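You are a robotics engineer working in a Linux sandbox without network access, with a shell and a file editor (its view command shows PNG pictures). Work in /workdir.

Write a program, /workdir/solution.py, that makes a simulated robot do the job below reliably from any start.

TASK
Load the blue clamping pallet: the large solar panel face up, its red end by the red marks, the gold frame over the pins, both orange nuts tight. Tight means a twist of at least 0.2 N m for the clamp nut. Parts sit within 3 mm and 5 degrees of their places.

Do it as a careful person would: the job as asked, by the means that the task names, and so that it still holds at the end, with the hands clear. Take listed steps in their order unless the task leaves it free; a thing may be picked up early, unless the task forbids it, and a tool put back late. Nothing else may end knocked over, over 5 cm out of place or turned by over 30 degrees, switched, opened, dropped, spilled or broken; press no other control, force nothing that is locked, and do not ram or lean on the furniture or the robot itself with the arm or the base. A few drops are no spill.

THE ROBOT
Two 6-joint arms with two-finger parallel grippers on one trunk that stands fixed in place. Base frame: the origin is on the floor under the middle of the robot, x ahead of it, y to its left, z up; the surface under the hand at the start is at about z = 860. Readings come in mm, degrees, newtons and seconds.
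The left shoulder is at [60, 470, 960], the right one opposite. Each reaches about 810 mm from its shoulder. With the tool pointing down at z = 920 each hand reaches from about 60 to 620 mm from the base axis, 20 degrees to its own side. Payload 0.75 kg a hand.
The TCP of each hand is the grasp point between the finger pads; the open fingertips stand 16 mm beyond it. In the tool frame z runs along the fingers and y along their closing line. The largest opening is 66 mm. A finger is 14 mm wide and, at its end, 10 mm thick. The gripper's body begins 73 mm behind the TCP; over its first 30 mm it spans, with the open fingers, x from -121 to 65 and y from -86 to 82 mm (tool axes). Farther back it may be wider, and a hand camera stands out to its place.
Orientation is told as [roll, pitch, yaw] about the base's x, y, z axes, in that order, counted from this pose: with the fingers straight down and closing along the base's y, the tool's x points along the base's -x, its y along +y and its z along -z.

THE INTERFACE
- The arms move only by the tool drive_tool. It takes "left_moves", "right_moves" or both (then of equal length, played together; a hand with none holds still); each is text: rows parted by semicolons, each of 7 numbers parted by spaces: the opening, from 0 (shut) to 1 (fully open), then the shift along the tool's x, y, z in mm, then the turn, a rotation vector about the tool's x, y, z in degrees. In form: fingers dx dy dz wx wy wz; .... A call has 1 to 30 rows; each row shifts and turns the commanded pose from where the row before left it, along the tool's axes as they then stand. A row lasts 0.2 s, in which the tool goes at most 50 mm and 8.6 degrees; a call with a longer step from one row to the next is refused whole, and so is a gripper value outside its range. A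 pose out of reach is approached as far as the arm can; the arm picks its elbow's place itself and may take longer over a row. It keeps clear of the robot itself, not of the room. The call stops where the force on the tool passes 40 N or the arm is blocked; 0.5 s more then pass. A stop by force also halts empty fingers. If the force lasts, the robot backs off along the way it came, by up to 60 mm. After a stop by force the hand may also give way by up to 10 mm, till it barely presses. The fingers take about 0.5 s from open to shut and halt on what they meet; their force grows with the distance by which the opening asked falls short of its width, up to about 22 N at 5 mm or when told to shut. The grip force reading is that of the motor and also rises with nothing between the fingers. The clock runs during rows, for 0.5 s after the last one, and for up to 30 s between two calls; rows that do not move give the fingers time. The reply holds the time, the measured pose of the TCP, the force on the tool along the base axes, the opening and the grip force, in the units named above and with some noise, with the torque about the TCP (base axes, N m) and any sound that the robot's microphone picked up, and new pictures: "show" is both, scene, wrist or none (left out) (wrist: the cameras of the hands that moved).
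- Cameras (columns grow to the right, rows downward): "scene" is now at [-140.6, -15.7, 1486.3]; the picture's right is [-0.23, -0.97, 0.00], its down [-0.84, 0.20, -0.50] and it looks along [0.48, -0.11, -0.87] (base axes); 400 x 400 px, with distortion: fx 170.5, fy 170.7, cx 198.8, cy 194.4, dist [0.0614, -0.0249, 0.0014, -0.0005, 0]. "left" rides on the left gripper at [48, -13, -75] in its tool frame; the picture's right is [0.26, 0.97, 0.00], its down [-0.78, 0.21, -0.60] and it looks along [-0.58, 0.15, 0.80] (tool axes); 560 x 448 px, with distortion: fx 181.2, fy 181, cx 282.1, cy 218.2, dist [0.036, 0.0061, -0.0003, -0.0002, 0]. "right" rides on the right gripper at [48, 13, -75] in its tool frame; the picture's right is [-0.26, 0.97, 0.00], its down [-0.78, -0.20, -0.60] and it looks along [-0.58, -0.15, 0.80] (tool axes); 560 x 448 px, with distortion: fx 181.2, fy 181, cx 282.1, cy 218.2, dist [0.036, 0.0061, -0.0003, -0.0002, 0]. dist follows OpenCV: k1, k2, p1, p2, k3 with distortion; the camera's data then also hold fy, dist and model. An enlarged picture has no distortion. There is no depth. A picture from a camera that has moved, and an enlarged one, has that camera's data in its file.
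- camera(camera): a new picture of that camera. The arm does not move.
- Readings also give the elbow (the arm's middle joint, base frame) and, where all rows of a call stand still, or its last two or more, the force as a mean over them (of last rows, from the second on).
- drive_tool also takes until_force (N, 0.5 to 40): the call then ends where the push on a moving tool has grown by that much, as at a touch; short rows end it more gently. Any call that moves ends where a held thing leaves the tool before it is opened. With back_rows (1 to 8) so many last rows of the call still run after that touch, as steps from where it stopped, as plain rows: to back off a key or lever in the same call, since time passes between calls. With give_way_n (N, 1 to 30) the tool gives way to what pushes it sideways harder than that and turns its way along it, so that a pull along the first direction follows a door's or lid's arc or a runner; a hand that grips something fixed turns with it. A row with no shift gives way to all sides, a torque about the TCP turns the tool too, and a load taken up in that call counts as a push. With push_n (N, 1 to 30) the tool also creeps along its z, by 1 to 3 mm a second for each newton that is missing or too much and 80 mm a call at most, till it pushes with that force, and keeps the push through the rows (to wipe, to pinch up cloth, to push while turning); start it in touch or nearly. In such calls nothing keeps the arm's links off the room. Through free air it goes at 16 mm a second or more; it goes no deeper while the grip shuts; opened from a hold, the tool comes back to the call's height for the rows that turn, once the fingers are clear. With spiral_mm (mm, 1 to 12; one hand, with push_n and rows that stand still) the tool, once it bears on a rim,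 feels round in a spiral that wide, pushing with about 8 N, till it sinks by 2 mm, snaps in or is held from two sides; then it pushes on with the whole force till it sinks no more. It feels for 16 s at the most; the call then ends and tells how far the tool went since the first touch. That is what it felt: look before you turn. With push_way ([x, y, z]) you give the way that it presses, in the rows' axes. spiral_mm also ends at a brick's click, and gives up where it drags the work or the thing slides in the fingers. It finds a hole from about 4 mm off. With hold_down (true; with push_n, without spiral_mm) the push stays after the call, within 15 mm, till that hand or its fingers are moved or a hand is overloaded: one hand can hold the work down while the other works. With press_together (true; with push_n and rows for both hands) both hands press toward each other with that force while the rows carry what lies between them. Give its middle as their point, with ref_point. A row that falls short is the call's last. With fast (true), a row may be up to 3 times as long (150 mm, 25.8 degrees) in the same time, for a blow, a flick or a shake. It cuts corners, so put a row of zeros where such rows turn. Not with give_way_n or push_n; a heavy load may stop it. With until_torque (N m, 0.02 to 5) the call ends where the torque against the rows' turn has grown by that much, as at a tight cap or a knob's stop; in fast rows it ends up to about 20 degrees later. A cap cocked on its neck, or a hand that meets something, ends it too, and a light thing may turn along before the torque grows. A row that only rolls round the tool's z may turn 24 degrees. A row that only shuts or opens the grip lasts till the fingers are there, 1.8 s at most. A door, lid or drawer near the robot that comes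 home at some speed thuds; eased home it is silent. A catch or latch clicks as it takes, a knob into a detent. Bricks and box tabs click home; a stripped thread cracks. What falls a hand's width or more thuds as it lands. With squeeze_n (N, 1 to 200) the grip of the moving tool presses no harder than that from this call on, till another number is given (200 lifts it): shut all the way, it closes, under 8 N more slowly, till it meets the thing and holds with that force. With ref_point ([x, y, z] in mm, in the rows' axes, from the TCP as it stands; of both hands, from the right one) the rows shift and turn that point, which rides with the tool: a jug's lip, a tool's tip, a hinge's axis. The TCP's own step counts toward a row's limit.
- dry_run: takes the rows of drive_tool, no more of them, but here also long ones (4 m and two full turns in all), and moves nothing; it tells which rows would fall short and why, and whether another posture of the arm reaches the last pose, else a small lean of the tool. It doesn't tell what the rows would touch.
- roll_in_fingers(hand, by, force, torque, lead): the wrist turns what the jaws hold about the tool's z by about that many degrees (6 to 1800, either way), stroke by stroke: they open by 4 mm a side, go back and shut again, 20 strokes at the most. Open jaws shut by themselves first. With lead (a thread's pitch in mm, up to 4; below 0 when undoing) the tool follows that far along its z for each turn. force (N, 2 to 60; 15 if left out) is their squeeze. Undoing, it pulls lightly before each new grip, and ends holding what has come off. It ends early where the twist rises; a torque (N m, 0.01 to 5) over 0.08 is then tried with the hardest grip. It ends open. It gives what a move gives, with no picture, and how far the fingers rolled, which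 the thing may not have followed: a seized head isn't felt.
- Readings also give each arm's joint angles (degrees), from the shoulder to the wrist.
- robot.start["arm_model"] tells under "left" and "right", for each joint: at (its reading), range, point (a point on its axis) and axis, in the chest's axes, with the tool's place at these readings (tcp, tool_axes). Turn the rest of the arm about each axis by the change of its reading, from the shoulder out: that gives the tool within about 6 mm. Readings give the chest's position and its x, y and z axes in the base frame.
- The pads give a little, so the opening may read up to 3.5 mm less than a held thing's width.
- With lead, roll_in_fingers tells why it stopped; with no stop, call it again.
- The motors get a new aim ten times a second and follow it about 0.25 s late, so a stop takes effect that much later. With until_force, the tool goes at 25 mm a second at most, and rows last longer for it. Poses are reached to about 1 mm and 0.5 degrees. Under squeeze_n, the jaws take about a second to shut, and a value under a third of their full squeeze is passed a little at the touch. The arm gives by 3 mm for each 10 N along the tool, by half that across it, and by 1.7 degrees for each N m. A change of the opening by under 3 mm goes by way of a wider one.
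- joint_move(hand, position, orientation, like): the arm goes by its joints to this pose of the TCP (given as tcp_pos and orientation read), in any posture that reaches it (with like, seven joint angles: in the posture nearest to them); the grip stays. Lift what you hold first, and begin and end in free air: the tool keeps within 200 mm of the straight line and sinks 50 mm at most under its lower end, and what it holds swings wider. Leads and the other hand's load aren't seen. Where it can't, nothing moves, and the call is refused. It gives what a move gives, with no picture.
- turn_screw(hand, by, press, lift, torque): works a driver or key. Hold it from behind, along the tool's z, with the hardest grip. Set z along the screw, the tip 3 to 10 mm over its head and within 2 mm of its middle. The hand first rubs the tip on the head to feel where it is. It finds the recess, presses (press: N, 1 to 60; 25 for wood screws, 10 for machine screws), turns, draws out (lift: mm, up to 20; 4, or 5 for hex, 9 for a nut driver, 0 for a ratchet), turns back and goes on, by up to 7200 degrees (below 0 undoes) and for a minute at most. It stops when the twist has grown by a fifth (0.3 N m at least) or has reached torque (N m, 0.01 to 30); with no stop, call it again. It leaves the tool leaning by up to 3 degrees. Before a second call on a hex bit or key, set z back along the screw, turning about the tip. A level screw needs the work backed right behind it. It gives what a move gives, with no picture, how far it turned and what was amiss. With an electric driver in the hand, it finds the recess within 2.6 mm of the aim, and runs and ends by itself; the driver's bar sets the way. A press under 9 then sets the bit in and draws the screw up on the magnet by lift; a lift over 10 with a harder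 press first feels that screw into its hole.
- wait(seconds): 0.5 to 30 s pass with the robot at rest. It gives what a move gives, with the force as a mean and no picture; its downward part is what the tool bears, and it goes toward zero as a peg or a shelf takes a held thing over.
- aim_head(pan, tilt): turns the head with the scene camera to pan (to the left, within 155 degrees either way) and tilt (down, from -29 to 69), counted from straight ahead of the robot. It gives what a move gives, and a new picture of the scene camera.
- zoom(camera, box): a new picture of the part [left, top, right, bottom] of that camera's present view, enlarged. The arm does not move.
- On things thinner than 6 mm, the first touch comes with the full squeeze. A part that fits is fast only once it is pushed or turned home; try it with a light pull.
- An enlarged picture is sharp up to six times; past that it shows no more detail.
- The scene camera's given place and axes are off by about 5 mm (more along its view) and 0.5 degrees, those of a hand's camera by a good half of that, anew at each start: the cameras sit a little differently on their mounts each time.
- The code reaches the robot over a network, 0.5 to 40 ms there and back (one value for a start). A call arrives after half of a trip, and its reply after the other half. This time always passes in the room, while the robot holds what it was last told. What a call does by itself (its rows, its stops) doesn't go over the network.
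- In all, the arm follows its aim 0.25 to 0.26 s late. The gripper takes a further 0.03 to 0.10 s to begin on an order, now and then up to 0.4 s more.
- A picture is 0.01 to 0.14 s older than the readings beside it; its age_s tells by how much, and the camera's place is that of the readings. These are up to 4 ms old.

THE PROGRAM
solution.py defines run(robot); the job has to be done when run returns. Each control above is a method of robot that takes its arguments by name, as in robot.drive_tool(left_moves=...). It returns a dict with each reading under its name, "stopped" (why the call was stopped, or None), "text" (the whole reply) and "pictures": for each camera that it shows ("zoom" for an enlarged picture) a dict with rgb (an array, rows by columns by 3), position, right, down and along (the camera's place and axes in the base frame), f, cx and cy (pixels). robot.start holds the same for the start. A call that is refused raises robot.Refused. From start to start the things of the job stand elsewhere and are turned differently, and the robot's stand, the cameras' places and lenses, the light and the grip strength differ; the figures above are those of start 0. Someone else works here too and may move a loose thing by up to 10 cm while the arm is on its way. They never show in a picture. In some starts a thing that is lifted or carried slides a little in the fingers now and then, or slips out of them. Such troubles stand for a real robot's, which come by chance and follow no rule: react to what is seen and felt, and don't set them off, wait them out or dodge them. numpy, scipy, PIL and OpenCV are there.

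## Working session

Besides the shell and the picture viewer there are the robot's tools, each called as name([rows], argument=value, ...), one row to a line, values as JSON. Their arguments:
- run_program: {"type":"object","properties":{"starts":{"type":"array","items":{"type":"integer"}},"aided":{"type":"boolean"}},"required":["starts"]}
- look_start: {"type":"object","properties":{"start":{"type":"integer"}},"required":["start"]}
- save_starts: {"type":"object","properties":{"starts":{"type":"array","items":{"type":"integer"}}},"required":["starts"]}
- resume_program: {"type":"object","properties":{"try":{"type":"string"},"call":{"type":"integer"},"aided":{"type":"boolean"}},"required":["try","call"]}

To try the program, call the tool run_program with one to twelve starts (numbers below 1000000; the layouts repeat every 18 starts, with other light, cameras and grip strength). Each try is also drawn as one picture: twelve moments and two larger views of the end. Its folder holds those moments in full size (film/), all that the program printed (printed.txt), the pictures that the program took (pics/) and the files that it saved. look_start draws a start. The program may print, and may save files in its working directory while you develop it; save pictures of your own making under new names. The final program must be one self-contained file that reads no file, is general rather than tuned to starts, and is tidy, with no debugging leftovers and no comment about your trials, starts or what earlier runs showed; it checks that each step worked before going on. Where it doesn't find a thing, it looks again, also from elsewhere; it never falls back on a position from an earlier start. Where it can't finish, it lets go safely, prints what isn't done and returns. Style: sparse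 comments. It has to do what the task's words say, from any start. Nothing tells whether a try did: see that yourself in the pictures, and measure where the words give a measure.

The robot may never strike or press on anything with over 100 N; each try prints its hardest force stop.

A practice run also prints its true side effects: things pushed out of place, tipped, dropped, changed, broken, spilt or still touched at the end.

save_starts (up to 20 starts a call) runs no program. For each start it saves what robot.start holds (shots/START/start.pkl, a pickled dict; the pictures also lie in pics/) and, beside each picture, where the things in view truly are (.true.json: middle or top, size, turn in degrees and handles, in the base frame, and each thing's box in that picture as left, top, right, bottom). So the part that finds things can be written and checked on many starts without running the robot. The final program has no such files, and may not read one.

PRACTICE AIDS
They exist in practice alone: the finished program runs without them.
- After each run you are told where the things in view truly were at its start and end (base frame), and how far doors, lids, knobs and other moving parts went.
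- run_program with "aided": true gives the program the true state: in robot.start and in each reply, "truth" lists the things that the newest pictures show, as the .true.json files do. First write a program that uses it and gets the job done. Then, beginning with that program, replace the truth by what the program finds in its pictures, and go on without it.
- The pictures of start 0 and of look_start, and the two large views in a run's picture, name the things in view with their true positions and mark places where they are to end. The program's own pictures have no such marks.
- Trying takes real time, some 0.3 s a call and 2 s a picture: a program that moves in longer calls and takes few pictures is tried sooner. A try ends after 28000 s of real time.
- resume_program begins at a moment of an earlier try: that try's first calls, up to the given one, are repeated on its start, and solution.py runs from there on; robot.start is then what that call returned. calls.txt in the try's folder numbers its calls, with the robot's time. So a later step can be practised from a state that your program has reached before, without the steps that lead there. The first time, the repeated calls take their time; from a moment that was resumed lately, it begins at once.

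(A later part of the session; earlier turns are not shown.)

```bash
cd /workdir && wc -l src/*.py solution.py && cat src/b_vision.py
```

```text
   101 src/a_geom.py
   294 src/b_vision.py
   273 src/c_arm.py
   179 src/d_1_scene.py
   180 src/d_2_plan.py
   530 src/d_3_job.py
    15 src/dev_note.py
    40 src/exp.py
    28 src/z_log.py
  1600 solution.py
  3240 total

# ---------------------------------------------------------------- shapes of the parts

BLUE, CELLS, RED, GOLD, ORANGE, COPPER, DARK, GREY, OTHER, UNSURE = range(10)
# For each colour, a mix of red, green and blue that rises where that colour begins.
TONES = np.array([(-1, 0, 1), (-1, 0, 1), (1, -1, 0), (0.5, 0.5, -1), (1, -1, 0), (0, 1, -1), (-0.3, -0.4, -0.3), (-0.3, -0.4, -0.3)])


class Shape:
    """Coloured boxes (x0, x1, y0, y1, z0, z1, colour), with z = 0 at the part's underside."""

    def __init__(self, boxes, colours):
        self.boxes = np.array(boxes, float)
        self.colours = colours
        self.solids = [corners(b) for b in self.boxes]
        self.corners = np.vstack(self.solids)
        points, ways = [], []
        for box in self.boxes[self.boxes[:, 6] != UNSURE]:
            c = corners(box)
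            for a, b in itertools.combinations(c, 2):
                length = np.linalg.norm(b - a)
                if np.count_nonzero(b - a) == 1 and length > 4:
                    steps = np.linspace(1.2, length - 1.2, int(length / 1.5))
                    points += [a + (b - a) * s / length for s in steps]
                    ways += [(b - a) / length] * len(steps)
        self.points, self.ways = np.array(points), np.array(ways)

    def face_along(self, eye, rays):
        """The colour that each ray meets first; plus a half on a side wall."""
        rays = np.where(np.abs(rays) < 1e-9, 1e-9, rays)[:, None]
        eye = np.atleast_2d(eye)[:, None]
        a, b = (self.boxes[:, 0:6:2] - eye) / rays, (self.boxes[:, 1:6:2] - eye) / rays
        slabs = np.minimum(a, b)
        enter = np.where(slabs.max(2) > np.maximum(a, b).min(2), np.inf, slabs.max(2))
        first = enter.argmin(1)
        wall = slabs[np.arange(len(first)), first].argmax(1) < 2
        return np.where(np.isfinite(enter.min(1)), self.boxes[first, 6] + 0.5 * wall, OTHER)

    def outline(self, eye):
        """Edge points of the top faces seen from the eye, each with its direction into a known colour, and that colour."""
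        rays = self.points - eye
        across = unit(np.cross(unit(rays), self.ways))
        seen = [self.face_along(eye, rays + across * s) for s in (-1.0, -0.004, 0.004, 1.0)]
        keep = (seen[0] == seen[1]) & (seen[2] == seen[3]) & (seen[1] != seen[2])
        keep &= (np.maximum(seen[1], seen[2]) < UNSURE) & np.isin(np.minimum(seen[1], seen[2]), self.colours)
        inward = np.where((seen[1] < seen[2])[:, None], -across, across)
        return self.points[keep], self.ways[keep], inward[keep], np.minimum(seen[1], seen[2])[keep].astype(int)

    def plan(self, points):
        eyes = np.c_[points, np.full(len(points), 100.0)]
        return self.face_along(eyes, np.tile([0, 0, -1.0], (len(points), 1))).astype(int)


class Disc:
    """An upright knurled cylinder with a bore."""

    colours = (ORANGE,)

    def __init__(self, radius, foot, height):
        self.radius, self.foot, self.height = radius, foot, height
        self.boxes = np.array([(-radius, radius, -radius, radius, 0, height, ORANGE)])
        a = np.radians(np.arange(0, 360, 2.5))
        self.ring = np.c_[np.cos(a), np.sin(a), 0 * a]
        self.corners = np.vstack([self.ring[::9] * radius + (0, 0, z) for z in (0, height)])
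        self.solids = [self.corners]

    def outline(self, eye):
        near = self.ring @ eye > self.radius
        points = self.ring * self.radius + np.outer(np.where(near, self.foot, self.height), (0, 0, 1))
        ways = np.cross((0, 0, 1), self.ring)
        across = unit(np.cross(points - eye, ways))
        inward = across * np.sign((across * ((0, 0, self.height / 2) - points)).sum(1))[:, None]
        return points, ways, inward, np.full(len(points), ORANGE)

    def plan(self, points):
        return np.where(np.linalg.norm(points, axis=1) < self.radius + 1, ORANGE, OTHER)


def mirrored(box, x=True, y=True):
    return [(*sorted((box[0] * i, box[1] * i)), *sorted((box[2] * j, box[3] * j)), *box[4:])
            for i in ((1, -1) if x else (1,)) for j in ((1, -1) if y else (1,))]


STUD_X, STUD_TOP, PAD_TOP, FRAME_TOP = 61.4, 36.0, 18.0, 29.0
KEY = (48.2, 18.0)
PALLET_BOXES = (
    [(-77.85, 77.85, -42.3, 42.3, 0, 10, BLUE), (-33.95, 33.95, -16.95, 16.95, 10, 18, OTHER), (44.5, 52, 14, 22, 10, 28, UNSURE)]
    + mirrored((-52.4, -29.9, 30.95, 40.8, 10, 10.1, RED), x=False)
    + mirrored((40.9, 44.1, -29, 29, 10, 19, OTHER), y=False) + mirrored((26.1, 44.1, 25.9, 29, 10, 19, OTHER))
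    + mirrored((40.4, 44.6, -29.5, 29.5, 18, 21, UNSURE), y=False) + mirrored((25.6, 44.6, 25.4, 29.5, 18, 21, UNSURE))
    + mirrored((53, 70, -8.5, 8.5, 10, 21, UNSURE), y=False) + mirrored((57.5, 65.5, -4, 4, 20, 37, UNSURE), y=False))
NUT_COVER = mirrored((48, 75, -13.5, 13.5, 29, 48, UNSURE), y=False)
FRAME_BOXES = mirrored((39.67, 73.85, -27.8, 27.8, 0, 8, GOLD), y=False) + mirrored((-39.67, 39.67, 20.17, 27.8, 0, 8, GOLD), x=False)
SEATED_FRAME = [(*box[:4], 21, 29, GOLD) for box in FRAME_BOXES] + [(-40, 40, -25, 25, 18, 21, OTHER)]
PALLET = Shape(PALLET_BOXES, (BLUE, RED))
PALLET_WITH_FRAME = Shape(PALLET_BOXES + SEATED_FRAME + NUT_COVER, (GOLD, BLUE, RED))
FRAME = Shape(FRAME_BOXES, (GOLD,))
PANEL = Shape([(-39.9, 39.9, -24.9, 24.9, 0, 3, OTHER), (-31.2, 31.2, -22.15, 22.15, 3, 3.01, CELLS), (-39.9, -32.3, -24.9, 24.9, 3, 3.01, RED)]
              + mirrored((33.75, 38.65, -9.1, 9.1, 3, 3.02, COPPER), y=False), (CELLS, RED, COPPER))
RIBS = mirrored((-70, 70, 22, 28, 4, 14, UNSURE), x=False)
BOARD = Shape([(-74.8, 74.8, -49.8, 49.8, 0, 4, GREY)], (GREY,))
NUT = Disc(12.75, 4.0, 14.0)

# One finger, from its tip: along the tool's x, outward from its inner face, along the tool's z.
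FINGER_TIP = np.array([(8.3, 0, 0), (-1.9, 0, 0), (8.3, 1.4, 0), (-10.9, 2.5, -30), (14.4, 2.5, -30), (14.4, 14.5, -30)])
FINGER_HULLS = [np.vstack([FINGER_TIP, [(-17, 4, -47), (18, 4, -44), (18, 20, -44), (-17, 20, -47)]]),
                np.array([(x, y, z) for y in (3, 23) for x, z in ((18, -41), (25, -45), (29, -52), (26, -64), (-22, -64), (-17, -45))]),
                corners((-22, 24, 3, 24, -80, -62))]


def pallet_with_panel(x, y):
    return Shape([*PALLET_BOXES, *(PANEL.boxes + (x, x, y, y, PAD_TOP, PAD_TOP, 0))], (BLUE, CELLS, RED))


# ---------------------------------------------------------------- pictures

def camera_pose(pic):
    axes = np.c_[pic["right"], pic["down"], pic["along"]]
    return pose(pic["position"], Rotation.from_matrix(axes).as_matrix())


class View:
    """A picture with its colour masks; `at` is the camera's pose in the frame that things are sought in."""

    def __init__(self, pic, at):
        self.pic, self.at = pic, at
        self.rgb = pic["rgb"].astype(np.float32)
        few = self.rgb[::4, ::4].reshape(-1, 3)
        grey = few[(few.max(1) < 1.45 * few.min(1)) & (few.max(1) < 245) & (few.min(1) > 50)]
        if len(grey) > 200:
            self.rgb /= np.median(grey / grey.mean(1, keepdims=True), 0)
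        r, g, b = np.log(cv2.GaussianBlur(self.rgb, (0, 0), 0.7) + 12).transpose(2, 0, 1)
        u, v = r - g, g - b
        light = self.rgb.max(2) / np.percentile(few.max(1), 90)
        slot = np.ones((int(np.clip(7 * pic["f"] / abs(at[2, 3] - TABLE), 1, 25)) | 1,) * 2, np.uint8)
        drab = np.uint8((light > 0.08) & (light < 0.6) & (np.abs(u) < 0.17) & (np.abs(v) < 0.17))
        self.masks = {BLUE: (u + v < -0.42) & (v < -0.1), CELLS: (u + v < -0.16) & (v < -0.1) & (u > 1.05 * v),
                      RED: (u > 0.4) & (v < 0.3 * u), GOLD: (u < 0.36) & (v > 0.5), ORANGE: (u > 0.3) & (v > 0.28),
                      COPPER: (u < 0.45) & (u + v > 0.28) & (v > 0.16), DARK: light < 0.4,
                      GREY: cv2.morphologyEx(drab, cv2.MORPH_OPEN, slot)}
        self.hidden = np.zeros(light.shape, np.uint8)

    def project(self, points):
        return project(self.pic, carry(inv(self.at), points))

    def without(self, solids):
        """The same view with these convex solids masked."""
        view = copy.copy(self)
        view.hidden = self.hidden.copy()
        for points in solids:
            hull = cv2.convexHull(np.round(np.clip(self.project(points), -5000, 5000)).astype(np.int32))
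            cv2.fillConvexPoly(view.hidden, hull, 1)
            cv2.polylines(view.hidden, [hull], True, 1, 2 * int(1.5 + self.pic["f"] / 200))
        return view

    def sample(self, image, uv, outside=0.0):
        uv = uv.astype(np.float32)
        return cv2.remap(np.asarray(image, np.float32), uv[..., 0], uv[..., 1], cv2.INTER_LINEAR,
                         borderMode=cv2.BORDER_CONSTANT, borderValue=outside)

    def colour_at(self, points):
        uv = self.project(points)[None]
        seen = self.sample(self.hidden, uv, 1.0)[0] == 0
        return self.sample(self.rgb, uv)[0][seen]

    def edges(self, uv, inward, colours, reach):
        """How far along `inward` the colour begins, to a fraction of a pixel; nan where no edge shows."""
        steps = np.arange(-reach - 3, reach + 3.1, 0.5)
        line = uv[:, None] + inward[:, None] * steps[:, None]
        tone = np.einsum("nkc,nc->nk", self.sample(self.rgb, line), TONES[colours])
        tone[self.sample(self.hidden, line, 1.0) > 0] = np.nan
        rise = np.nan_to_num(tone[:, 9:-3] - tone[:, 3:-9] + 0 * (tone[:, 12:] + tone[:, :-12]))
        least = np.zeros(len(uv))
        for colour in set(colours):
            own = colours == colour
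            rise[own] *= self.sample(self.masks[colour], line[own, 10:-2]) > 0.5
            least[own] = max(15.0, 0.4 * np.percentile(rise[own].max(1), 70))
        peak = (rise * (1 - 0.4 * np.abs(steps[6:-6]) / reach)).argmax(1)
        rows = np.arange(len(uv))[:, None]
        near = peak[:, None] + np.arange(1, 11)
        slope = np.nan_to_num(tone[rows, near + 1] - tone[rows, near])
        slope = np.maximum(slope - 0.25 * slope.max(1, keepdims=True), 0)
        offset = (slope * (steps[near] + 0.25)).sum(1) / (slope.sum(1) + 1e-9)
        return np.where(rise[rows[:, 0], peak] > least, offset, np.nan)


def project(pic, points):
    xy = points[..., :2] / np.maximum(points[..., 2:], 1.0)
    if pic.get("dist") is not None:
        r2 = np.minimum((xy ** 2).sum(-1, keepdims=True), 4.0)
        xy = xy * (1 + pic["dist"][0] * r2 + pic["dist"][1] * r2 ** 2)
    return xy * (pic["f"], pic.get("fy", pic["f"])) + (pic["cx"], pic["cy"])


def match_edges(view, shape, T, reach):
    points, ways, inward, colours = shape.outline(carry(inv(T), view.at[:3, 3]))
    uv = view.project(carry(T, points))
    normal = unit(view.project(carry(T, points + 0.2 * ways)) - uv)[:, ::-1] * (1, -1)
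    normal *= np.sign(((view.project(carry(T, points + 0.2 * inward)) - uv) * normal).sum(1))[:, None]
    seen = view.sample(view.hidden, uv[:, None] + normal[:, None] * [[-3], [3]], 1.0).max(1) == 0
    if not seen.any():
        return points[seen], uv[seen], normal[seen], np.zeros(0)
    points, uv, normal = points[seen], uv[seen], normal[seen]
    offset = view.edges(uv, normal, colours[seen], reach)
    return points, uv + normal * offset[:, None], normal, offset


class Fit:
    """The pose of a shape whose outline lies best on the pictures' edges."""

    def __init__(self, views, shape, guess, doubt=(15, 15, 15, 6, 6, 8), reaches=(20, 12, 6, 3, 3)):
        T, stiffness = guess, np.diag(1 / np.square(doubt, dtype=float))
        self.T, self.count, self.share, self.spread = guess, 0, 0.0, np.array(doubt, float)
        for reach in reaches:
            matches = [(view, *match_edges(view, shape, T, reach)[:3]) for view in views]

            def misses(at):
                return np.concatenate([((v.project(carry(at, p)) - uv) * n).sum(1) for v, p, uv, n in matches])

            if np.isfinite(misses(T)).sum() < 12:
                return
            for width in (1.0, 0.6, 0.35, 0.25):
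                miss = misses(T)
                found = np.isfinite(miss)
                slope = np.stack([(misses(T @ twist(0.01 * e)) - miss)[found] / 0.01 for e in np.eye(6)], 1)
                weight = 1 / (1 + (miss[found] / max(0.6, reach * width * 0.6)) ** 2) ** 2 / max(2.0, reach ** 2 / 4)
                normal = slope.T @ (slope * weight[:, None]) + stiffness
                pull = slope.T @ (weight * miss[found]) + stiffness @ untwist(inv(guess) @ T)
                T = T @ twist(-np.linalg.solve(normal, pull))
        good = np.abs(np.nan_to_num(misses(T), nan=99.0)) < max(1.2, views[0].pic["f"] / 250)
        self.T, self.count, self.share = T, int(good.sum()), float(good.mean())
        self.spread = np.sqrt(np.diag(np.linalg.inv(normal)))


def search(views, shape, area, level, yaws=range(0, 360, 5), count=1, cell=2.0):
    """Best places (score, pose) of a shape lying at `level` within area (x0, x1, y0, y1), by its colours."""
    half = int((np.linalg.norm(shape.corners[:, :2], axis=1).max() + 10) / cell)
    xs, ys = (np.arange(area[k] - half * cell, area[k + 1] + half * cell + 1, cell) for k in (0, 2))
    grid = np.stack(np.meshgrid(*[np.arange(-half, half + 1) * cell] * 2, indexing="ij"), -1)
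    plan = shape.plan(grid.reshape(-1, 2)).reshape(grid.shape[:2])
    best = np.full((len(xs) - 2 * half, len(ys) - 2 * half), -9.0)
    best_yaw = np.zeros_like(best)
    layers = []
    for colour, weight in zip(shape.colours, np.array([1.0, 0.4, 0.15]) / sum([1.0, 0.4, 0.15][:len(shape.colours)])):
        top = level + shape.boxes[shape.boxes[:, 6] == colour, 5].max()
        uvs = [view.project(np.stack(np.meshgrid(xs, ys, [top], indexing="ij"), -1)[:, :, 0]) for view in views]
        clear = [1 - view.sample(view.hidden, uv, 1.0) for view, uv in zip(views, uvs)]
        has = sum(c * view.sample(view.masks[colour], uv) for c, view, uv in zip(clear, views, uvs)) / np.maximum(sum(clear), 1)
        body = (plan == colour).astype(np.float32)
        alike = (plan == UNSURE) | (np.maximum(plan, colour) <= CELLS)
        rim = cv2.dilate(body, np.ones((9, 9))) * (1 - cv2.dilate(body, np.ones((3, 3)))) * ~alike
        body, rim = body * weight / body.sum(), rim * weight / min(body.sum(), 1.4 * rim.sum())
        layers += [(has, 1.3 * body - rim), (np.minimum(sum(clear), 1), -0.3 * body)]
    for yaw in yaws:
        spin = cv2.getRotationMatrix2D((half, half), float(yaw), 1.0)
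        score = sum(cv2.matchTemplate(np.float32(image), cv2.warpAffine(np.float32(kernel), spin, kernel.shape), cv2.TM_CCORR)
                    for image, kernel in layers)
        best_yaw[score > best] = yaw
        best = np.maximum(best, score)
    places = []
    for _ in range(count):
        i, j = np.unravel_index(best.argmax(), best.shape)
        places.append((best[i, j], flat(xs[i + half], ys[j + half], level, best_yaw[i, j])))
        gap = int(max(shape.corners[:, 1].max(), 20) / cell)
        best[max(0, i - gap):i + gap + 1, max(0, j - gap):j + gap + 1] = -9
    return places


def finger_points(points, side, width):
    return (points + (0, width / 2, TIP - 0.8)) * (1, side, 1)


class FingerTips:
    """The outlines of both fingertips as the hand's own camera sees them, in the tool frame."""

    def __init__(self, width):
        rows = []
        for side in (1, -1):
            c = finger_points(FINGER_TIP, side, width)
            for a, b, first, last, n in ((0, 1, 0.15, 0.85, 24), (1, 3, 0.05, 0.8, 30), (2, 5, 0.05, 0.8, 30)):
                rows += [(c[a] + (c[b] - c[a]) * s, unit(c[b] - c[a]), c.mean(0)) for s in np.linspace(first, last, n)]
        self.points, self.ways, self.middles = np.array(rows).transpose(1, 0, 2)

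    def outline(self, eye):
        across = unit(np.cross(self.points - eye, self.ways))
        inward = across * np.sign((across * (self.middles - self.points)).sum(1))[:, None]
        return self.points, self.ways, inward, np.full(len(inward), DARK)


def nominal_mount(hand):
    along = unit(np.array([-0.5772, 0.1535 * SIDE[hand], 0.802]))
    right = unit(np.cross(along, (0, 0, 1)))
    return pose((48, -12.75 * SIDE[hand], -75), np.c_[right, np.cross(along, right), along])
```

```bash
cd /workdir && cat src/d_1_scene.py
```

```text
# ---------------------------------------------------------------- the things on the bench

BENCH_DEPTH = 275.0


def grip_pose(width, tip, station, flip, lean, roll):
    """A tool pose in a part's own frame; `tip` is the height of the higher finger's lowest corner."""
    R = turn((roll, 0, 0)) @ turn((0, 0, flip)) @ turn((0, -lean, 0)) @ DOWN
    height = tip + np.abs(np.sin(np.radians([lean, roll]))) @ (7, -width / 2)
    return pose((station, 0, height), R) @ pose((0, 0, -TIP))


class Part:
    """A loose thing. `T` is where it lies; `seat` is its place on the pallet, once it is there.

    A nut is `down` when it has been run down its stud, and `done` when it is tight. A grip is `width` wide and puts the fingertips at the height `tip`, or at most `slack` higher. Grips farther from
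    the middle or more leaning than `seating` allows serve only to move the thing about."""

    def __init__(self, name, shape, doubt, width=0, opening=OPENING, tip=0, slack=3, stations=(0,), flips=(0, 180), leans=(0,),
                 rolls=(0,), seating=(0, 0), seats=(), dragged=False, extra=()):
        self.name, self.shape, self.doubt, self.seats, self.dragged = name, shape, doubt, seats, dragged
        self.width, self.opening, self.tip, self.slack = width, opening, tip, slack
        self.T = self.seat = None
        self.down = self.done = False
        self.boxes = np.array([*shape.boxes, *extra])
        self.half = np.abs(shape.corners[:, :2]).max(0)
        self.middle = max((box[5] for box in self.boxes if box[0] < 0 < box[1] and box[2] < 0 < box[3]), default=0)
        options = np.array(list(itertools.product(stations, flips, leans, rolls)), float)
        self.grips = np.array([grip_pose(width, tip, *option) for option in options])
        station, _, lean, roll = np.abs(options.T)
        self.costs = 25 * (station / self.half[0]) ** 2 + lean / 3 + (lean / 10) ** 2 + (roll / 4) ** 2
        self.seating = np.flatnonzero((station <= seating[0]) & (lean <= seating[1]))

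    def solids(self):
        return [carry(self.T, points) for points in self.shape.solids]

    def footprint(self):
        x, y = (np.linspace(-h, h, int(h / 5) + 2) for h in self.half)
        return carry(self.T, [(i, j, 0) for i in x for j in y])[:, :2]

    def depth(self, points):
        """How far points lie under this part's upper surface."""
        local = carry(inv(self.T), points)[..., None, :]
        over = ((local[..., :2] > self.boxes[:, [0, 2]] - 1) & (local[..., :2] < self.boxes[:, [1, 3]] + 1)).all(-1)
        return np.where(over, self.boxes[:, 5] - local[..., 2], -99).max(-1)


def room(half, poses, points):
    """The gap between a rectangle at each of these poses and the nearest of the points."""
    gaps = []
    for some in np.array_split(poses, len(poses) // 500 + 1):
        local = (points - some[:, None, :2, 3]) @ some[:, :2, :2]
        gaps.append((np.abs(local) - half).max(-1).min(-1))
    return np.concatenate(gaps)


def front_edge(views):
    """The x of the bench's front edge: a step in brightness, with a slot every 40 mm behind it."""
    xs = np.arange(190.0, 720)
    ground = np.stack(np.meshgrid(xs, np.arange(-150.0, 400, 4), [TABLE], indexing="ij"), -1)[:, :, 0]
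    rows = [view.sample(view.rgb.min(2) / np.percentile(view.rgb, 80), view.project(ground), np.nan) for view in views]
    light = np.nan_to_num(np.ma.median(np.ma.masked_invalid(np.hstack(rows)), 1).filled(0))
    slot = np.minimum(np.roll(light, 8), np.roll(light, -8)) - light
    scores = [slot[k + 20:k + 221:40].sum() + 2 * (light[k + 2:k + 14].mean() - light[k - 12:k - 1].mean()) for k in range(12, 300)]
    return xs[12 + np.argmax(scores)]


class Bench:
    """What lies where, as last seen."""

    def __init__(self, robot):
        self.robot = robot
        self.pallet = Part("pallet", PALLET, (15, 15, 15, 6, 6, 8), 58.3, tip=12, stations=(-35, 35), leans=(0, 10, 20, 30, 36), dragged=True)
        self.panel = Part("panel", PANEL, (15, 15, 15, 12, 12, 8), 50, 59, slack=1, stations=(-27, -16, -8, 0, 8, 16, 27),
                          leans=(-10, 0, 10, 20, 30), rolls=(-13, -7, 0, 7, 13), seating=(27, 30), seats=[flat(0, 0, PAD_TOP)])
        self.frame = Part("frame", FRAME, (15, 15, 15, 6, 6, 8), 56, tip=1.5, stations=(-55, 0, 55), leans=(-10, 0, 10, 20, 30, 36),
                          seating=(0, 20), seats=[flat(0, 0, PAD_TOP + 3)], dragged=True)
        self.nuts = [Part("nut", NUT, (15, 15, 4, 0.2, 0.2, 0.2), 25, 38, tip=5, flips=range(0, 360, 30), leans=(0, 15, 30),
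                          seats=[flat(x, 0, STUD_TOP) for x in (STUD_X, -STUD_X)]) for _ in range(2)]
        self.board = Part("board", BOARD, (15, 15, 2, 1, 1, 8), extra=RIBS)
        self.parts = [self.pallet, self.frame, self.panel, *self.nuts, self.board]
        self.front = self.right = None

    def loose(self, *but):
        return [p for p in self.parts if p.T is not None and p.seat is None and p not in but]

    def open_seats(self, part):
        if part.seat is not None:
            return [part.seat]
        taken = [nut.seat[0, 3] for nut in self.nuts if nut.seat is not None]
        return [seat for seat in part.seats if seat[0, 3] not in taken]

    def put(self, part, T):
        part.T = T
        for rider in self.parts:
            if rider.seat is not None and part is self.pallet:
                rider.T = T @ rider.seat

    def fit(self, part, views, guesses, doubt=None, enough=1.1):
        """The best fit from these guesses, or None where the part does not show there. The first is also tried at close range."""
        fits = [Fit(views, part.shape, T, doubt or part.doubt, (6, 4, 3, 3)) for T in guesses[:1]]
        for T in guesses:
            if not any(f.share > enough and f.count > 100 for f in fits):
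                fits.append(Fit(views, part.shape, T, doubt or part.doubt))
        fit = max(fits, key=lambda f: f.count * f.share, default=None)
        if fit: note("  fit", part.name, len(VIEWS) - 1, fit.count, fit.share, brief(fit.T), fit.spread)  # dev
        if fit and VIEWS and views[0].pic is VIEWS[-1]["pic"]: VIEWS[-1]["fits"].append((shape_name(part.shape), fit.T, views[0].hidden))  # dev
        if fit is None or fit.count < 30 or fit.share < 0.45:
            return None
        if part is self.frame and key_contrast(views, fit.T @ flat(0, 0, 0, 180)) > key_contrast(views, fit.T) + 25:
            fit.T = fit.T @ flat(0, 0, 0, 180)
        return fit

    def seek(self, part, views, area, levels, yaws=range(0, 360, 5), count=1):
        yaws = [0] if part in self.nuts else yaws
        places = [place for level in levels for place in search(views, part.shape, area, level, yaws, count)]
        note("  seek", part.name, [(round(float(s), 2), brief(T)[:4]) for s, T in places])  # dev
        return [T for score, T in places if score > max(0.06, 0.6 * max(score for score, _ in places))]

    def scene_views(self, pan, tilt):
        whole = self.robot.aim_head(pan=pan, tilt=tilt)["pictures"]["scene"]
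        near, far = (240, 620) if self.front is None else (self.front, self.front + BENCH_DEPTH + 80)
        views = []
        for y in (-280, 20, 320):
            uv = project(whole, carry(inv(camera_pose(whole)), corners((near, far, y - 170, y + 170, TABLE, TABLE))))
            pic = self.robot.zoom(camera="scene", box=box_round(whole, uv, 6))["pictures"]["zoom"]
            views.append(View(pic, camera_pose(pic)))
        return views

    def survey(self, views):
        """Find all that is not yet on the pallet. Tells what is missing."""
        if self.front is None:
            self.front = front_edge(views)
            note("front", self.front)  # dev
        missing, found = [], []
        for part in self.parts:
            if part in self.nuts and part.seat is not None and not part.down and self.pallet in found:
                fit = self.fit(part, views, [part.T], (5, 5, 2, 0.2, 0.2, 0.2))
                if fit is None or np.linalg.norm(fit.T[:3, 3] - part.T[:3, 3]) > 7:
                    part.seat = None
            if part.seat is None and not self.find(part, views, found):
                missing.append(part)
            else:
                found.append(part)
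        return missing

    def find(self, part, views, found):
        """Search the front of the bench for a part, then all round its last place, then the top of the pallet."""
        area = (self.front - 10, self.front + BENCH_DEPTH, -420, 580)
        others = [p for p in self.parts if p is not self.pallet and (p in self.nuts and p.seat is not None or p in found and p.seat is None)]
        clear = [view.without([solid for other in others for solid in other.solids()]) for view in views]
        free = [view.without(self.pallet.solids()) for view in clear] if self.pallet in found else clear
        doubt = (15, 15, 15, 12, 12, 8) if part is self.panel else (15, 15, 1, 0.5, 0.5, 8)
        fit = self.fit(part, free, self.seek(part, free, area, [TABLE], count=3), doubt)
        if fit is None and part.T is not None:
            fit = self.fit(part, free, self.seek(part, free, around(part.T, 115), [TABLE], count=2), doubt)
        if fit is None and self.pallet in found and part is not self.board:
            fit = self.fit(part, clear, self.seek(part, clear, around(self.pallet.T, 110), [TABLE + 15, TABLE + 30], count=2))
        if fit:
            self.put(part, fit.T)
            if part in self.nuts and self.frame.done:
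                x, y, z = carry(inv(self.pallet.T), fit.T[:3, 3])
                for seat in self.open_seats(part):
                    if np.hypot(x - seat[0, 3], y) < 7 and z > FRAME_TOP - 6:
                        part.seat = flat(seat[0, 3], 0, FRAME_TOP)
        return fit is not None


def around(T, reach):
    return T[0, 3] - reach, T[0, 3] + reach, T[1, 3] - reach, T[1, 3] + reach


def key_contrast(views, T):
    """How much the spot where the frame's key hole should be differs from the gold beside it."""
    spots = np.array([(x, y, 0) for x in (-1, 0, 1) for y in (-1, 0, 1)]) + (*KEY, 8)
    pairs = [(view.colour_at(carry(T, spots)), view.colour_at(carry(T, spots - (0, 12, 0)))) for view in views]
    return max((np.linalg.norm(hole.mean(0) - gold.mean(0)) for hole, gold in pairs if len(hole) and len(gold)), default=np.nan)
```

```bash
cd /workdir && sed -n 1,420p src/d_3_job.py
```

```text
# ---------------------------------------------------------------- the job

FIRM = (3, 3, 1, 0.5, 0.5, 2)
STROKE, NUT_GRIP = 160.0, 6.0
PITCH, LEAD_IN, NUT_CLEARANCE = 1.0, 1.25, 0.25
ENOUGH_TORQUE = (0.31, 0.29, 0.26, 0.24, 0.22, 0.21, 0.2, 0.2, 0.2)


class Job:
    def __init__(self, robot):
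        self.arms = {hand: Arm(robot, hand) for hand in SIDE}
        self.bench = Bench(robot)
        self.plan = Planner(self.bench)
        self.arm = self.home = None
        self.surveyed = self.inspected = False

    # -------- seeing

    def calibrate(self):
        for arm in self.arms.values():
            arm.park()
            found = [arm.find_camera()]
            for yaw in (-60, 20):
                if found[-1][0] < 0.85:
                    arm.move(upright(330, 330 * SIDE[arm.hand], 1010, yaw * SIDE[arm.hand]))
                    found.append(arm.find_camera())
            arm.mount = max(found, key=lambda f: f[0])[1]
            arm.park()

    def survey(self):
        for arm in self.arms.values():
            arm.park()
        self.arm, self.inspected = None, False
        for pan, tilt in ((0, 50), (-15, 56), (15, 44)):
            missing = [part for part in self.bench.survey(self.bench.scene_views(pan, tilt)) if part is not self.bench.board]
            if not missing:
                self.surveyed = True
                if self.home is None:
                    self.home = place_of(self.bench.pallet.T)
                    for arm in self.arms.values():
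                        arm.controls = self.bench.front + BENCH_DEPTH + 25
                    self.bench.right = min(part.footprint()[:, 1].min() for part in self.bench.loose()) - 22
                return
        raise Trouble("the %s cannot be found" % missing[0].name)

    def picture(self, *parts, margin=0.0):
        arm = self.arm
        if arm.held:
            self.bench.put(arm.held, arm.at @ arm.held_at)
        points = np.vstack([carry(part.T, part.shape.corners) for part in parts])
        return arm.view(np.vstack([points + (x, y, 0) for x in (-margin, margin) for y in (-margin, margin)]))

    def see(self, part, view=None, reach=0.0, doubt=None, anyhow=False):
        """Measure a part with the working hand's camera, searching within `reach` of where it was, and at any height and tilt if asked."""
        arm, bench = self.arm, self.bench
        view = view or self.picture(part, margin=0.6 * reach)
        if arm.held not in (None, part):
            view = view.without(arm.held.solids())
        guesses = [part.T]
        if reach:
            places = bench.seek(part, [view], around(part.T, reach), [part.T[2, 3]], yaw_of(part.T) + np.arange(-16, 17, 4))
            guesses += [pose(T[:3, 3], turn((0, 0, yaw_of(T) - yaw_of(part.T))) @ part.T[:3, :3]) for T in places]
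        if anyhow:
            tilts = [(0, 0, 0)] if part in bench.nuts else [(0, 0, 0), (17, 0, 0), (-17, 0, 0), (0, 12, 0), (0, -12, 0)]
            places = bench.seek(part, [view], around(part.T, reach), TABLE + np.arange(0, 31, 10), yaw_of(part.T) + np.arange(-16, 17, 4))
            guesses += [T @ pose(R=turn(tilt)) for T in places for tilt in tilts]
        fit = bench.fit(part, [view], guesses, doubt)
        if fit is None:
            raise Trouble("the %s is not where it was" % part.name)
        lies_flat = part.dragged and not arm.held and not doubt and fit.share > 0.7 and part.T[2, 3] < TABLE + 5
        bench.put(part, arm.level(fit.T) if lies_flat else fit.T)
        if part is arm.held:
            arm.held_at = inv(arm.at) @ part.T

    def face(self, part, aside=0.0):
        """Bring the camera to where it shows the whole part."""
        way = part.T[:2, 3] - shoulder(self.arm.hand)[:2]
        self.arm.opening = 1.0
        self.arm.hover(upright(*part.T[:2, 3], TABLE + 110, np.degrees(np.arctan2(way[1], way[0]))) @ flat(70, aside, 0))

    def use(self, hand):
        """Make this arm the working one: the other goes aside, and this one takes its bearings on the pallet."""
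        arm, pallet = self.arms[hand], self.bench.pallet
        if self.arm is not arm:
            if self.arm:
                self.arm.park()
            self.arm, sightings = arm, []
            for aside in (-45, 45) if arm.doubt[5, 5] > 1 else (0,):
                self.face(pallet, aside)
                self.see(pallet, reach=45)
                self.see(pallet)
                sightings.append(arm.sighting(pallet.T))
            arm.correct(lambda offsets: (sightings[0](offsets) - sightings[-1](offsets))[:2, 3], (0.7, 0.7))
            self.bench.put(pallet, sightings[-1](arm.offsets))
            note("USE", hand, arm.offsets, np.sqrt(np.diag(arm.doubt)), brief(pallet.T))  # dev
        return arm

    def inspect(self, part):
        """Measure how a part lies on others, such as the board: the room for the fingers depends on it."""
        board = self.bench.board
        self.use("right" if part.T[1, 3] < 40 else "left")
        self.face(part)
        self.see(part, reach=40, anyhow=True)
        self.see(part)
        if board.T is not None and np.linalg.norm(board.T[:2, 3] - part.T[:2, 3]) < 170:
            view = self.picture(board, margin=20).without(part.solids())
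            guesses = self.bench.seek(board, [view], around(board.T, 35), [TABLE], yaw_of(board.T) + np.arange(-8, 9, 2))
            fit = self.bench.fit(board, [view], [board.T, *guesses])
            board.T = fit.T if fit else board.T
        self.inspected = True

    # -------- handling

    def approach(self, part, hand, k):
        """Bring the open fingers close over a part, set for its k-th grip."""
        arm, grip = self.use(hand), part.grips[k]
        note("TAKE", part.name, hand, k, untwist(grip @ pose((0, 0, TIP), DOWN)))  # dev
        arm.opening = part.opening / OPENING
        arm.hover(part.T @ grip)
        self.see(part, reach=35)
        if overreach(hand, part.T @ grip) > FULL_STRETCH - EASY_STRETCH or self.plan.taking(part)[list(SIDE).index(hand), k] > BARRED + 200:
            raise Trouble("the %s needs another grip" % part.name)
        for above in (28, 14):
            if arm.lower(part.T @ grip, above):
                raise Trouble("the fingers met something over the %s" % part.name)
            self.see(part)

    def take(self, part, hand, k):
        """Close the fingers on a part. A grip that fails costs more from then on."""
        part.costs[k] += 5
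        self.approach(part, hand, k)
        arm, grip = self.arm, part.grips[k]
        thin = part is self.bench.panel
        arm.lower(part.T @ grip, -4 if thin else 0, 8 if thin else 3)
        note("  down", arm.lack(part.T @ grip), arm.force)  # dev
        if -arm.lack(part.T @ grip)[2] > part.slack + 1.5:
            raise Trouble("the fingers did not get down beside the %s" % part.name)
        for _ in range(4):
            if arm.lack(part.T @ grip)[2] > (4 if thin else 1.5):
                arm.nudge(raised(part.T @ grip, -2 * thin))
        arm.bear(3 if thin else 0)
        arm.fingers(0)
        note("  shut", arm.width, arm.force, arm.lack(part.T @ grip))  # dev
        self.check_grip(part)
        arm.held, arm.held_at = part, inv(arm.at) @ part.T
        part.costs[k] -= 5

    def check_grip(self, part):
        if not -4.5 < self.arm.width - part.width < 2.5:
            raise Trouble("the %s is not held" % part.name)

    def lift(self):
        arm = self.arm
        with contextlib.suppress(Trouble):
            self.see(arm.held, reach=8)
        arm.rise()
        self.check_grip(arm.held)
        self.see(arm.held)
        note("  held", untwist(inv(arm.held_at) @ pose((0, 0, TIP), DOWN)))  # dev

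    def release(self):
        arm, part = self.arm, self.arm.held
        arm.bear(3)
        self.bench.put(part, arm.at @ arm.held_at)
        arm.held = None
        arm.fingers(part.opening)
        arm.rise()

    def lay_down(self):
        """Lay the held part on a free place of the table, from where it can be loaded."""
        arm, grip = self.arm, inv(self.arm.held_at)
        target = arm.above(flats(self.plan.best_place(arm.held, arm.hand, grip)) @ grip, TABLE)
        note("LAY", brief(target @ arm.held_at))  # dev
        arm.hover(target)
        arm.lower(target, -3, 8)
        self.release()

    def shift(self, part, hand, k, goal):
        """Bring a part to another place on the table; heavy ones slide there."""
        note("SHIFT", part.name, hand, k, place_of(part.T), goal)  # dev
        planned, dragged = yaw_of(part.T), part.dragged and part.T[2, 3] < TABLE + 5
        self.take(part, hand, k)
        arm = self.arm
        if dragged:
            start = place_of(part.T)
            start[2] = planned + wrap(start[2] - planned)
            stops = flats(np.linspace(start, goal, 9)) @ inv(flats(start)) @ arm.at
            arm.move(*stops[1:], step=8)
            arm.nudge(stops[-1])
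            self.check_grip(part)
            self.release()
        else:
            self.lift()
            self.lay_down()
        self.see(part, reach=20, anyhow=not dragged)

    def slide(self, part):
        """Draw a part out onto the bare table: under the shut fingertips, or with them in its window."""
        hand, lean, way = self.plan.best_slide(part)
        note("SLIDE", part.name, hand, lean, place_of(part.T), way)  # dev
        arm = self.use(hand)
        arm.opening = 1.0
        arm.hover(touch_pose(part, hand, lean))
        self.see(part, reach=20)
        arm.fingers(0)
        if not arm.lower(touch_pose(part, hand, lean), -5, 10):
            raise Trouble("the %s was not felt" % part.name)
        if not part.middle:
            way = way + 12 * unit(way)
        start, steps = raised(arm.at, 0 if part.middle else 2), int(np.linalg.norm(way) / 4) + 1
        arm.trim = np.zeros(6)
        for k in range(1, steps + 1):
            z = min(start[2, 3], arm.at[2, 3]) if part.middle else start[2, 3]
            q = arm.joints_at(shifted(start, way * k / steps + (0, 0, z - start[2, 3])))
            arm.go([raised(arm.aim_for(q, q - arm.joints), -5 if part.middle else 0)])
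            note("   slide", arm.at[:3, 3], arm.force)  # dev
        arm.rise()
        self.surveyed = False

    def align(self, seat, reach=0.0):
        """Measure the held part and the pallet in one picture. Tells the tool's goal and how far the part is off its seat."""
        arm, pallet = self.arm, self.bench.pallet
        self.check_grip(arm.held)
        view = self.picture(pallet, arm.held, margin=0.5 * reach)
        self.see(arm.held, self.picture(arm.held) if arm.held in self.bench.nuts else view)
        self.see(pallet, view, reach, (15, 15, 2, 1, 1, 8) if reach else FIRM)
        off = untwist(inv(pallet.T @ seat) @ arm.held.T)
        note("  off", off, arm.force)  # dev
        return pallet.T @ seat @ inv(arm.held_at), off

    def insert(self, seat, entry, play, depth):
        """Lower the held part into its seat. It enters `entry` above it and must come within `depth` of it.
        Where it lands beside the seat, the next try is aimed that much the other way."""
        arm, lead = self.arm, np.zeros(3)
        arm.hover(self.bench.pallet.T @ seat @ inv(arm.held_at))
        target, off = self.align(seat, 25)
        if overreach(arm.hand, target) > FULL_STRETCH - EASY_STRETCH:
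            raise Trouble("the pallet is out of reach")
        for above in (entry + 13, entry + 5):
            arm.lower(target, above)
            target, off = self.align(seat)
        for _ in range(7):
            arm.lower(shifted(target, lead), -4, entry + 8)
            target, off = self.align(seat)
            if off[2] < depth and np.abs(off[:2]).max() < play:
                return
            lead[:2] = np.clip(lead[:2] + 0.8 * arm.lack(target)[:2], -3, 3)
            arm.move(raised(arm.at, 7), step=5)
            target, off = self.align(seat)
        raise Trouble("the %s does not go into its place" % arm.held.name)

    def off_seat(self, part, seat):
        """How far a part that was let go on the pallet is off its seat."""
        pallet = self.bench.pallet
        view = self.picture(pallet)
        self.see(part, self.picture(part) if part in self.bench.nuts else view)
        self.see(pallet, view.without(part.solids()), doubt=FIRM)
        off = untwist(inv(pallet.T @ seat) @ part.T)
        note("  SEATED", part.name, off)  # dev
        return off

    def place_panel(self, panel):
        """Lay the panel into its nest; where the fingers would meet the pallet first, it drops the last bit."""
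        pallet, seat = self.bench.pallet, panel.seats[0]
        tips = corners((-7, 7, -36, 36, TIP, TIP))
        tips = np.vstack([tips, tips * (1, 0.76, 1)])
        stands = excess(pallet.depth(carry(pallet.T @ seat @ inv(self.arm.held_at), tips)).max(), 0)
        note("  stands", stands)  # dev
        self.insert(raised(seat, stands), 2, 1.3, 1.5)
        self.release()
        off = self.off_seat(panel, seat)
        if np.abs(off[:3]).max() < 1.6 and np.abs(off[3:5]).max() < 1.3:
            panel.seat, panel.done, pallet.shape = seat, True, pallet_with_panel(*off[:2])

    def place_frame(self, frame):
        seat = frame.seats[0]
        self.insert(seat, 15, 2.5, 3)
        self.release()
        if np.abs(self.off_seat(frame, seat)).max() < 2.5:
            frame.seat, frame.done, self.bench.pallet.shape = seat, True, PALLET_WITH_FRAME

    def place_nut(self, nut):
        """Set the held nut on a stud, the camera looking along the pallet and the wrist free to turn on."""
        arm, seat = self.arm, self.bench.open_seats(nut)[0]
        twisted = heading(arm.hand, self.bench.pallet.T @ seat @ pose(R=DOWN))[1]
        arm.held_at = pose(arm.held_at[:3, 3], DOWN)
        self.insert(seat @ flat(0, 0, 0, (twisted + 25) % 180 - 25 - twisted), 0, 1.8, 1.5)
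        nut.seat = raised(seat, -LEAD_IN)
        self.screw(nut)

    # -------- the nuts

    def nut_gap(self, nut):
        """The height of a nut on its stud over the frame. The pallet may have swung round with it."""
        pallet = self.bench.pallet
        stud, view = carry(pallet.T, nut.seat[:3, 3]), self.picture(pallet, margin=20)
        turns = [pose(stud, turn((0, 0, by))) @ pose(-stud) @ pallet.T for by in (0, -7, -14, -21, -28)]
        fit = self.bench.fit(pallet, [view], turns, (5, 5, 2, 0.5, 0.5, 4), 0.75)
        if fit is None:
            raise Trouble("the pallet is not where it was")
        self.bench.put(pallet, fit.T)
        self.see(nut, reach=6)
        x, y, z = carry(inv(pallet.T), nut.T[:3, 3])
        note("  nut at", x, y, z, brief(pallet.T), *tr(self.arm))  # dev
        if np.hypot(x - nut.seat[0, 3], y) > 4:
            raise Trouble("the nut is not on its stud")
        return z - FRAME_TOP

    def wind_back(self, nut, wrist):
        """Open the fingers and turn them back, well over the frame."""
        arm = self.arm
        arm.bear()
        arm.fingers(nut.opening)
        arm.move(arm.above(arm.at, self.bench.pallet.T[2, 3] + FRAME_TOP + 10))
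        arm.roll(wrist - arm.joints[5])

    def regrip(self, nut, height):
        """Close the open fingers on a nut again, with their tips at this height."""
        arm = self.arm
        target = upright(*nut.T[:2, 3], height + TIP, sum(heading(arm.hand, arm.at)))
        for _ in range(8):
            if (np.abs(arm.lack(target)[:3]) < (1, 1, 1.5)).all():
                break
            arm.nudge(target)
        note("  regrip", arm.lack(target))  # dev
        arm.bear()
        arm.fingers(0)
        self.check_grip(nut)

    def screw(self, nut):
        """Run the gripped nut down its stud by counted turns. It stops just short of the frame, which thus stays level,
        and the loose pallet does not turn with it."""
        arm, gap, snug = self.arm, nut.seat[2, 3] - FRAME_TOP, False
        arm.held = None
        for stroke in range(14):
            arm.bear(8 if gap > 4.5 else 5)
            while gap > NUT_CLEARANCE + 0.02 and arm.joints[5] < STROKE - 5 and not snug:
                by = min(STROKE - arm.joints[5], 360 * (gap - NUT_CLEARANCE) / PITCH, 360 if gap > 2.5 else 40)
                gap -= PITCH * by / 360
                nut.seat = flat(nut.seat[0, 3], 0, FRAME_TOP + gap)
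                arm.roll(by)
                snug = gap < 2.5 and arm.torque > 0.19
                note("   run", gap, arm.torque) if gap < 2.5 else 0  # dev
            self.wind_back(nut, -STROKE)
            gap = max(gap, self.nut_gap(nut) - 1.6)
            if gap < NUT_CLEARANCE + 0.1 or snug and gap < 2.5:
                nut.down = True
                arm.rise()
                return
            self.regrip(nut, self.bench.pallet.T[2, 3] + FRAME_TOP + NUT_GRIP + 0.5 * gap)
            if stroke >= 4 and gap > 3.2:
                arm.held, arm.held_at, nut.seat = nut, inv(arm.at) @ nut.T, None
                raise Trouble("the nut does not take the thread")
        raise Trouble("the nut does not run down")

    def brace(self, nut, hand):
        """Keep the pallet from turning with the other hand, its fingers loosely round the other nut, and hand over to this one."""
        pallet, other = self.bench.pallet, next(name for name in SIDE if name != hand)
        self.use(hand)
        stands = pallet.T
        arm = self.use(other)
        grip = braces(nut)[self.plan.bracing(nut, pallet.T)[list(SIDE).index(other)].argmin()]
        arm.opening = 1.0
        arm.hover(raised(pallet.T @ grip, 45))
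        self.see(pallet, reach=20, doubt=pallet.doubt)
        arm.lower(pallet.T @ grip, 22)
        self.see(pallet, doubt=pallet.doubt)
        arm.lower(pallet.T @ grip, 0, 3)
        for _ in range(5):
            if np.abs(arm.lack(pallet.T @ grip)[:3]).max() > 2:
                arm.nudge(pallet.T @ grip)
        arm.bear(3)
        arm.fingers(0)
        note("  BRACE", other, arm.width, arm.lack(pallet.T @ grip), arm.force)  # dev
        self.check_grip(nut)
        arm.fingers(arm.width + 5)
        self.arm = self.arms[hand]
        self.bench.put(pallet, stands)

    def twist(self, last, gently):
        """Turn the gripped nut by steps till the wrist is at `last`, or the nut stalls and the fingers ride up on its
        corners. Tells the torque that it bore and whether it stalled."""
        arm, torques, narrowest = self.arm, [0.0], self.arm.width
        arm.bear(4)
        while arm.joints[5] < last - 5 and len(torques) < 50 and np.mean(torques[-3:]) < 0.37 and arm.width < narrowest + 0.19:
            arm.roll(min(last - arm.joints[5], 6 if gently or max(torques) > 0.15 else 20))
            torques.append(arm.torque - np.median(arm.idle_torques))
            narrowest = min(narrowest, arm.width)
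            note("   twist", "%.0f T %.2f w %.1f" % (arm.joints[5], torques[-1], arm.width), *tr(arm))  # dev
        stalled = arm.joints[5] < last - 5 and max(torques) > 0.15
        return np.median(torques[-3:]) if stalled and len(torques) > 5 else max(torques), stalled

    def tighten(self, nut, hand, k):
        """Twist a nut tight while the other hand steadies the pallet, keeping the gripper's long side away from that hand."""
        self.brace(nut, hand)
        self.approach(nut, hand, k)
        arm, torque, stalls, anchor = self.arm, 0.0, 0, nut.T[:2, 3]
        toward = yaw_of(self.bench.pallet.T) + (180 if nut.seat[0, 3] > 0 else 0)
        facing = wrap(arm.joints[5] + sum(heading(hand, arm.at)) - toward)
        first, last = np.clip((facing - 300, facing - 60) if facing > 0 else (facing + 60, facing + 300), -STROKE, STROKE)
        for _ in range(18):
            self.wind_back(nut, first - 10)
            for _ in range(2):
                arm.roll(5)
                arm.idle_torques.append(arm.torque)
            self.see(nut, reach=6)
            self.regrip(nut, nut.T[2, 3] + NUT_GRIP)
            for _ in range(3):
                if np.linalg.norm(anchor - arm.at[:2, 3]) > 3:
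                    arm.nudge(shifted(arm.at, np.r_[anchor - arm.at[:2, 3], 0]))
            nut.T = shifted(nut.T, np.r_[arm.at[:2, 3] - nut.T[:2, 3], 0])
            torque, stalled = self.twist(last, torque > 0.15 or stalls)
            note("TIGHT", torque, stalled, np.median(arm.idle_torques), arm.at[:2, 3] - anchor)  # dev
            if stalled and torque > ENOUGH_TORQUE[stalls]:
                nut.done = True
                self.hands_off()
                return
            stalls += stalled
```

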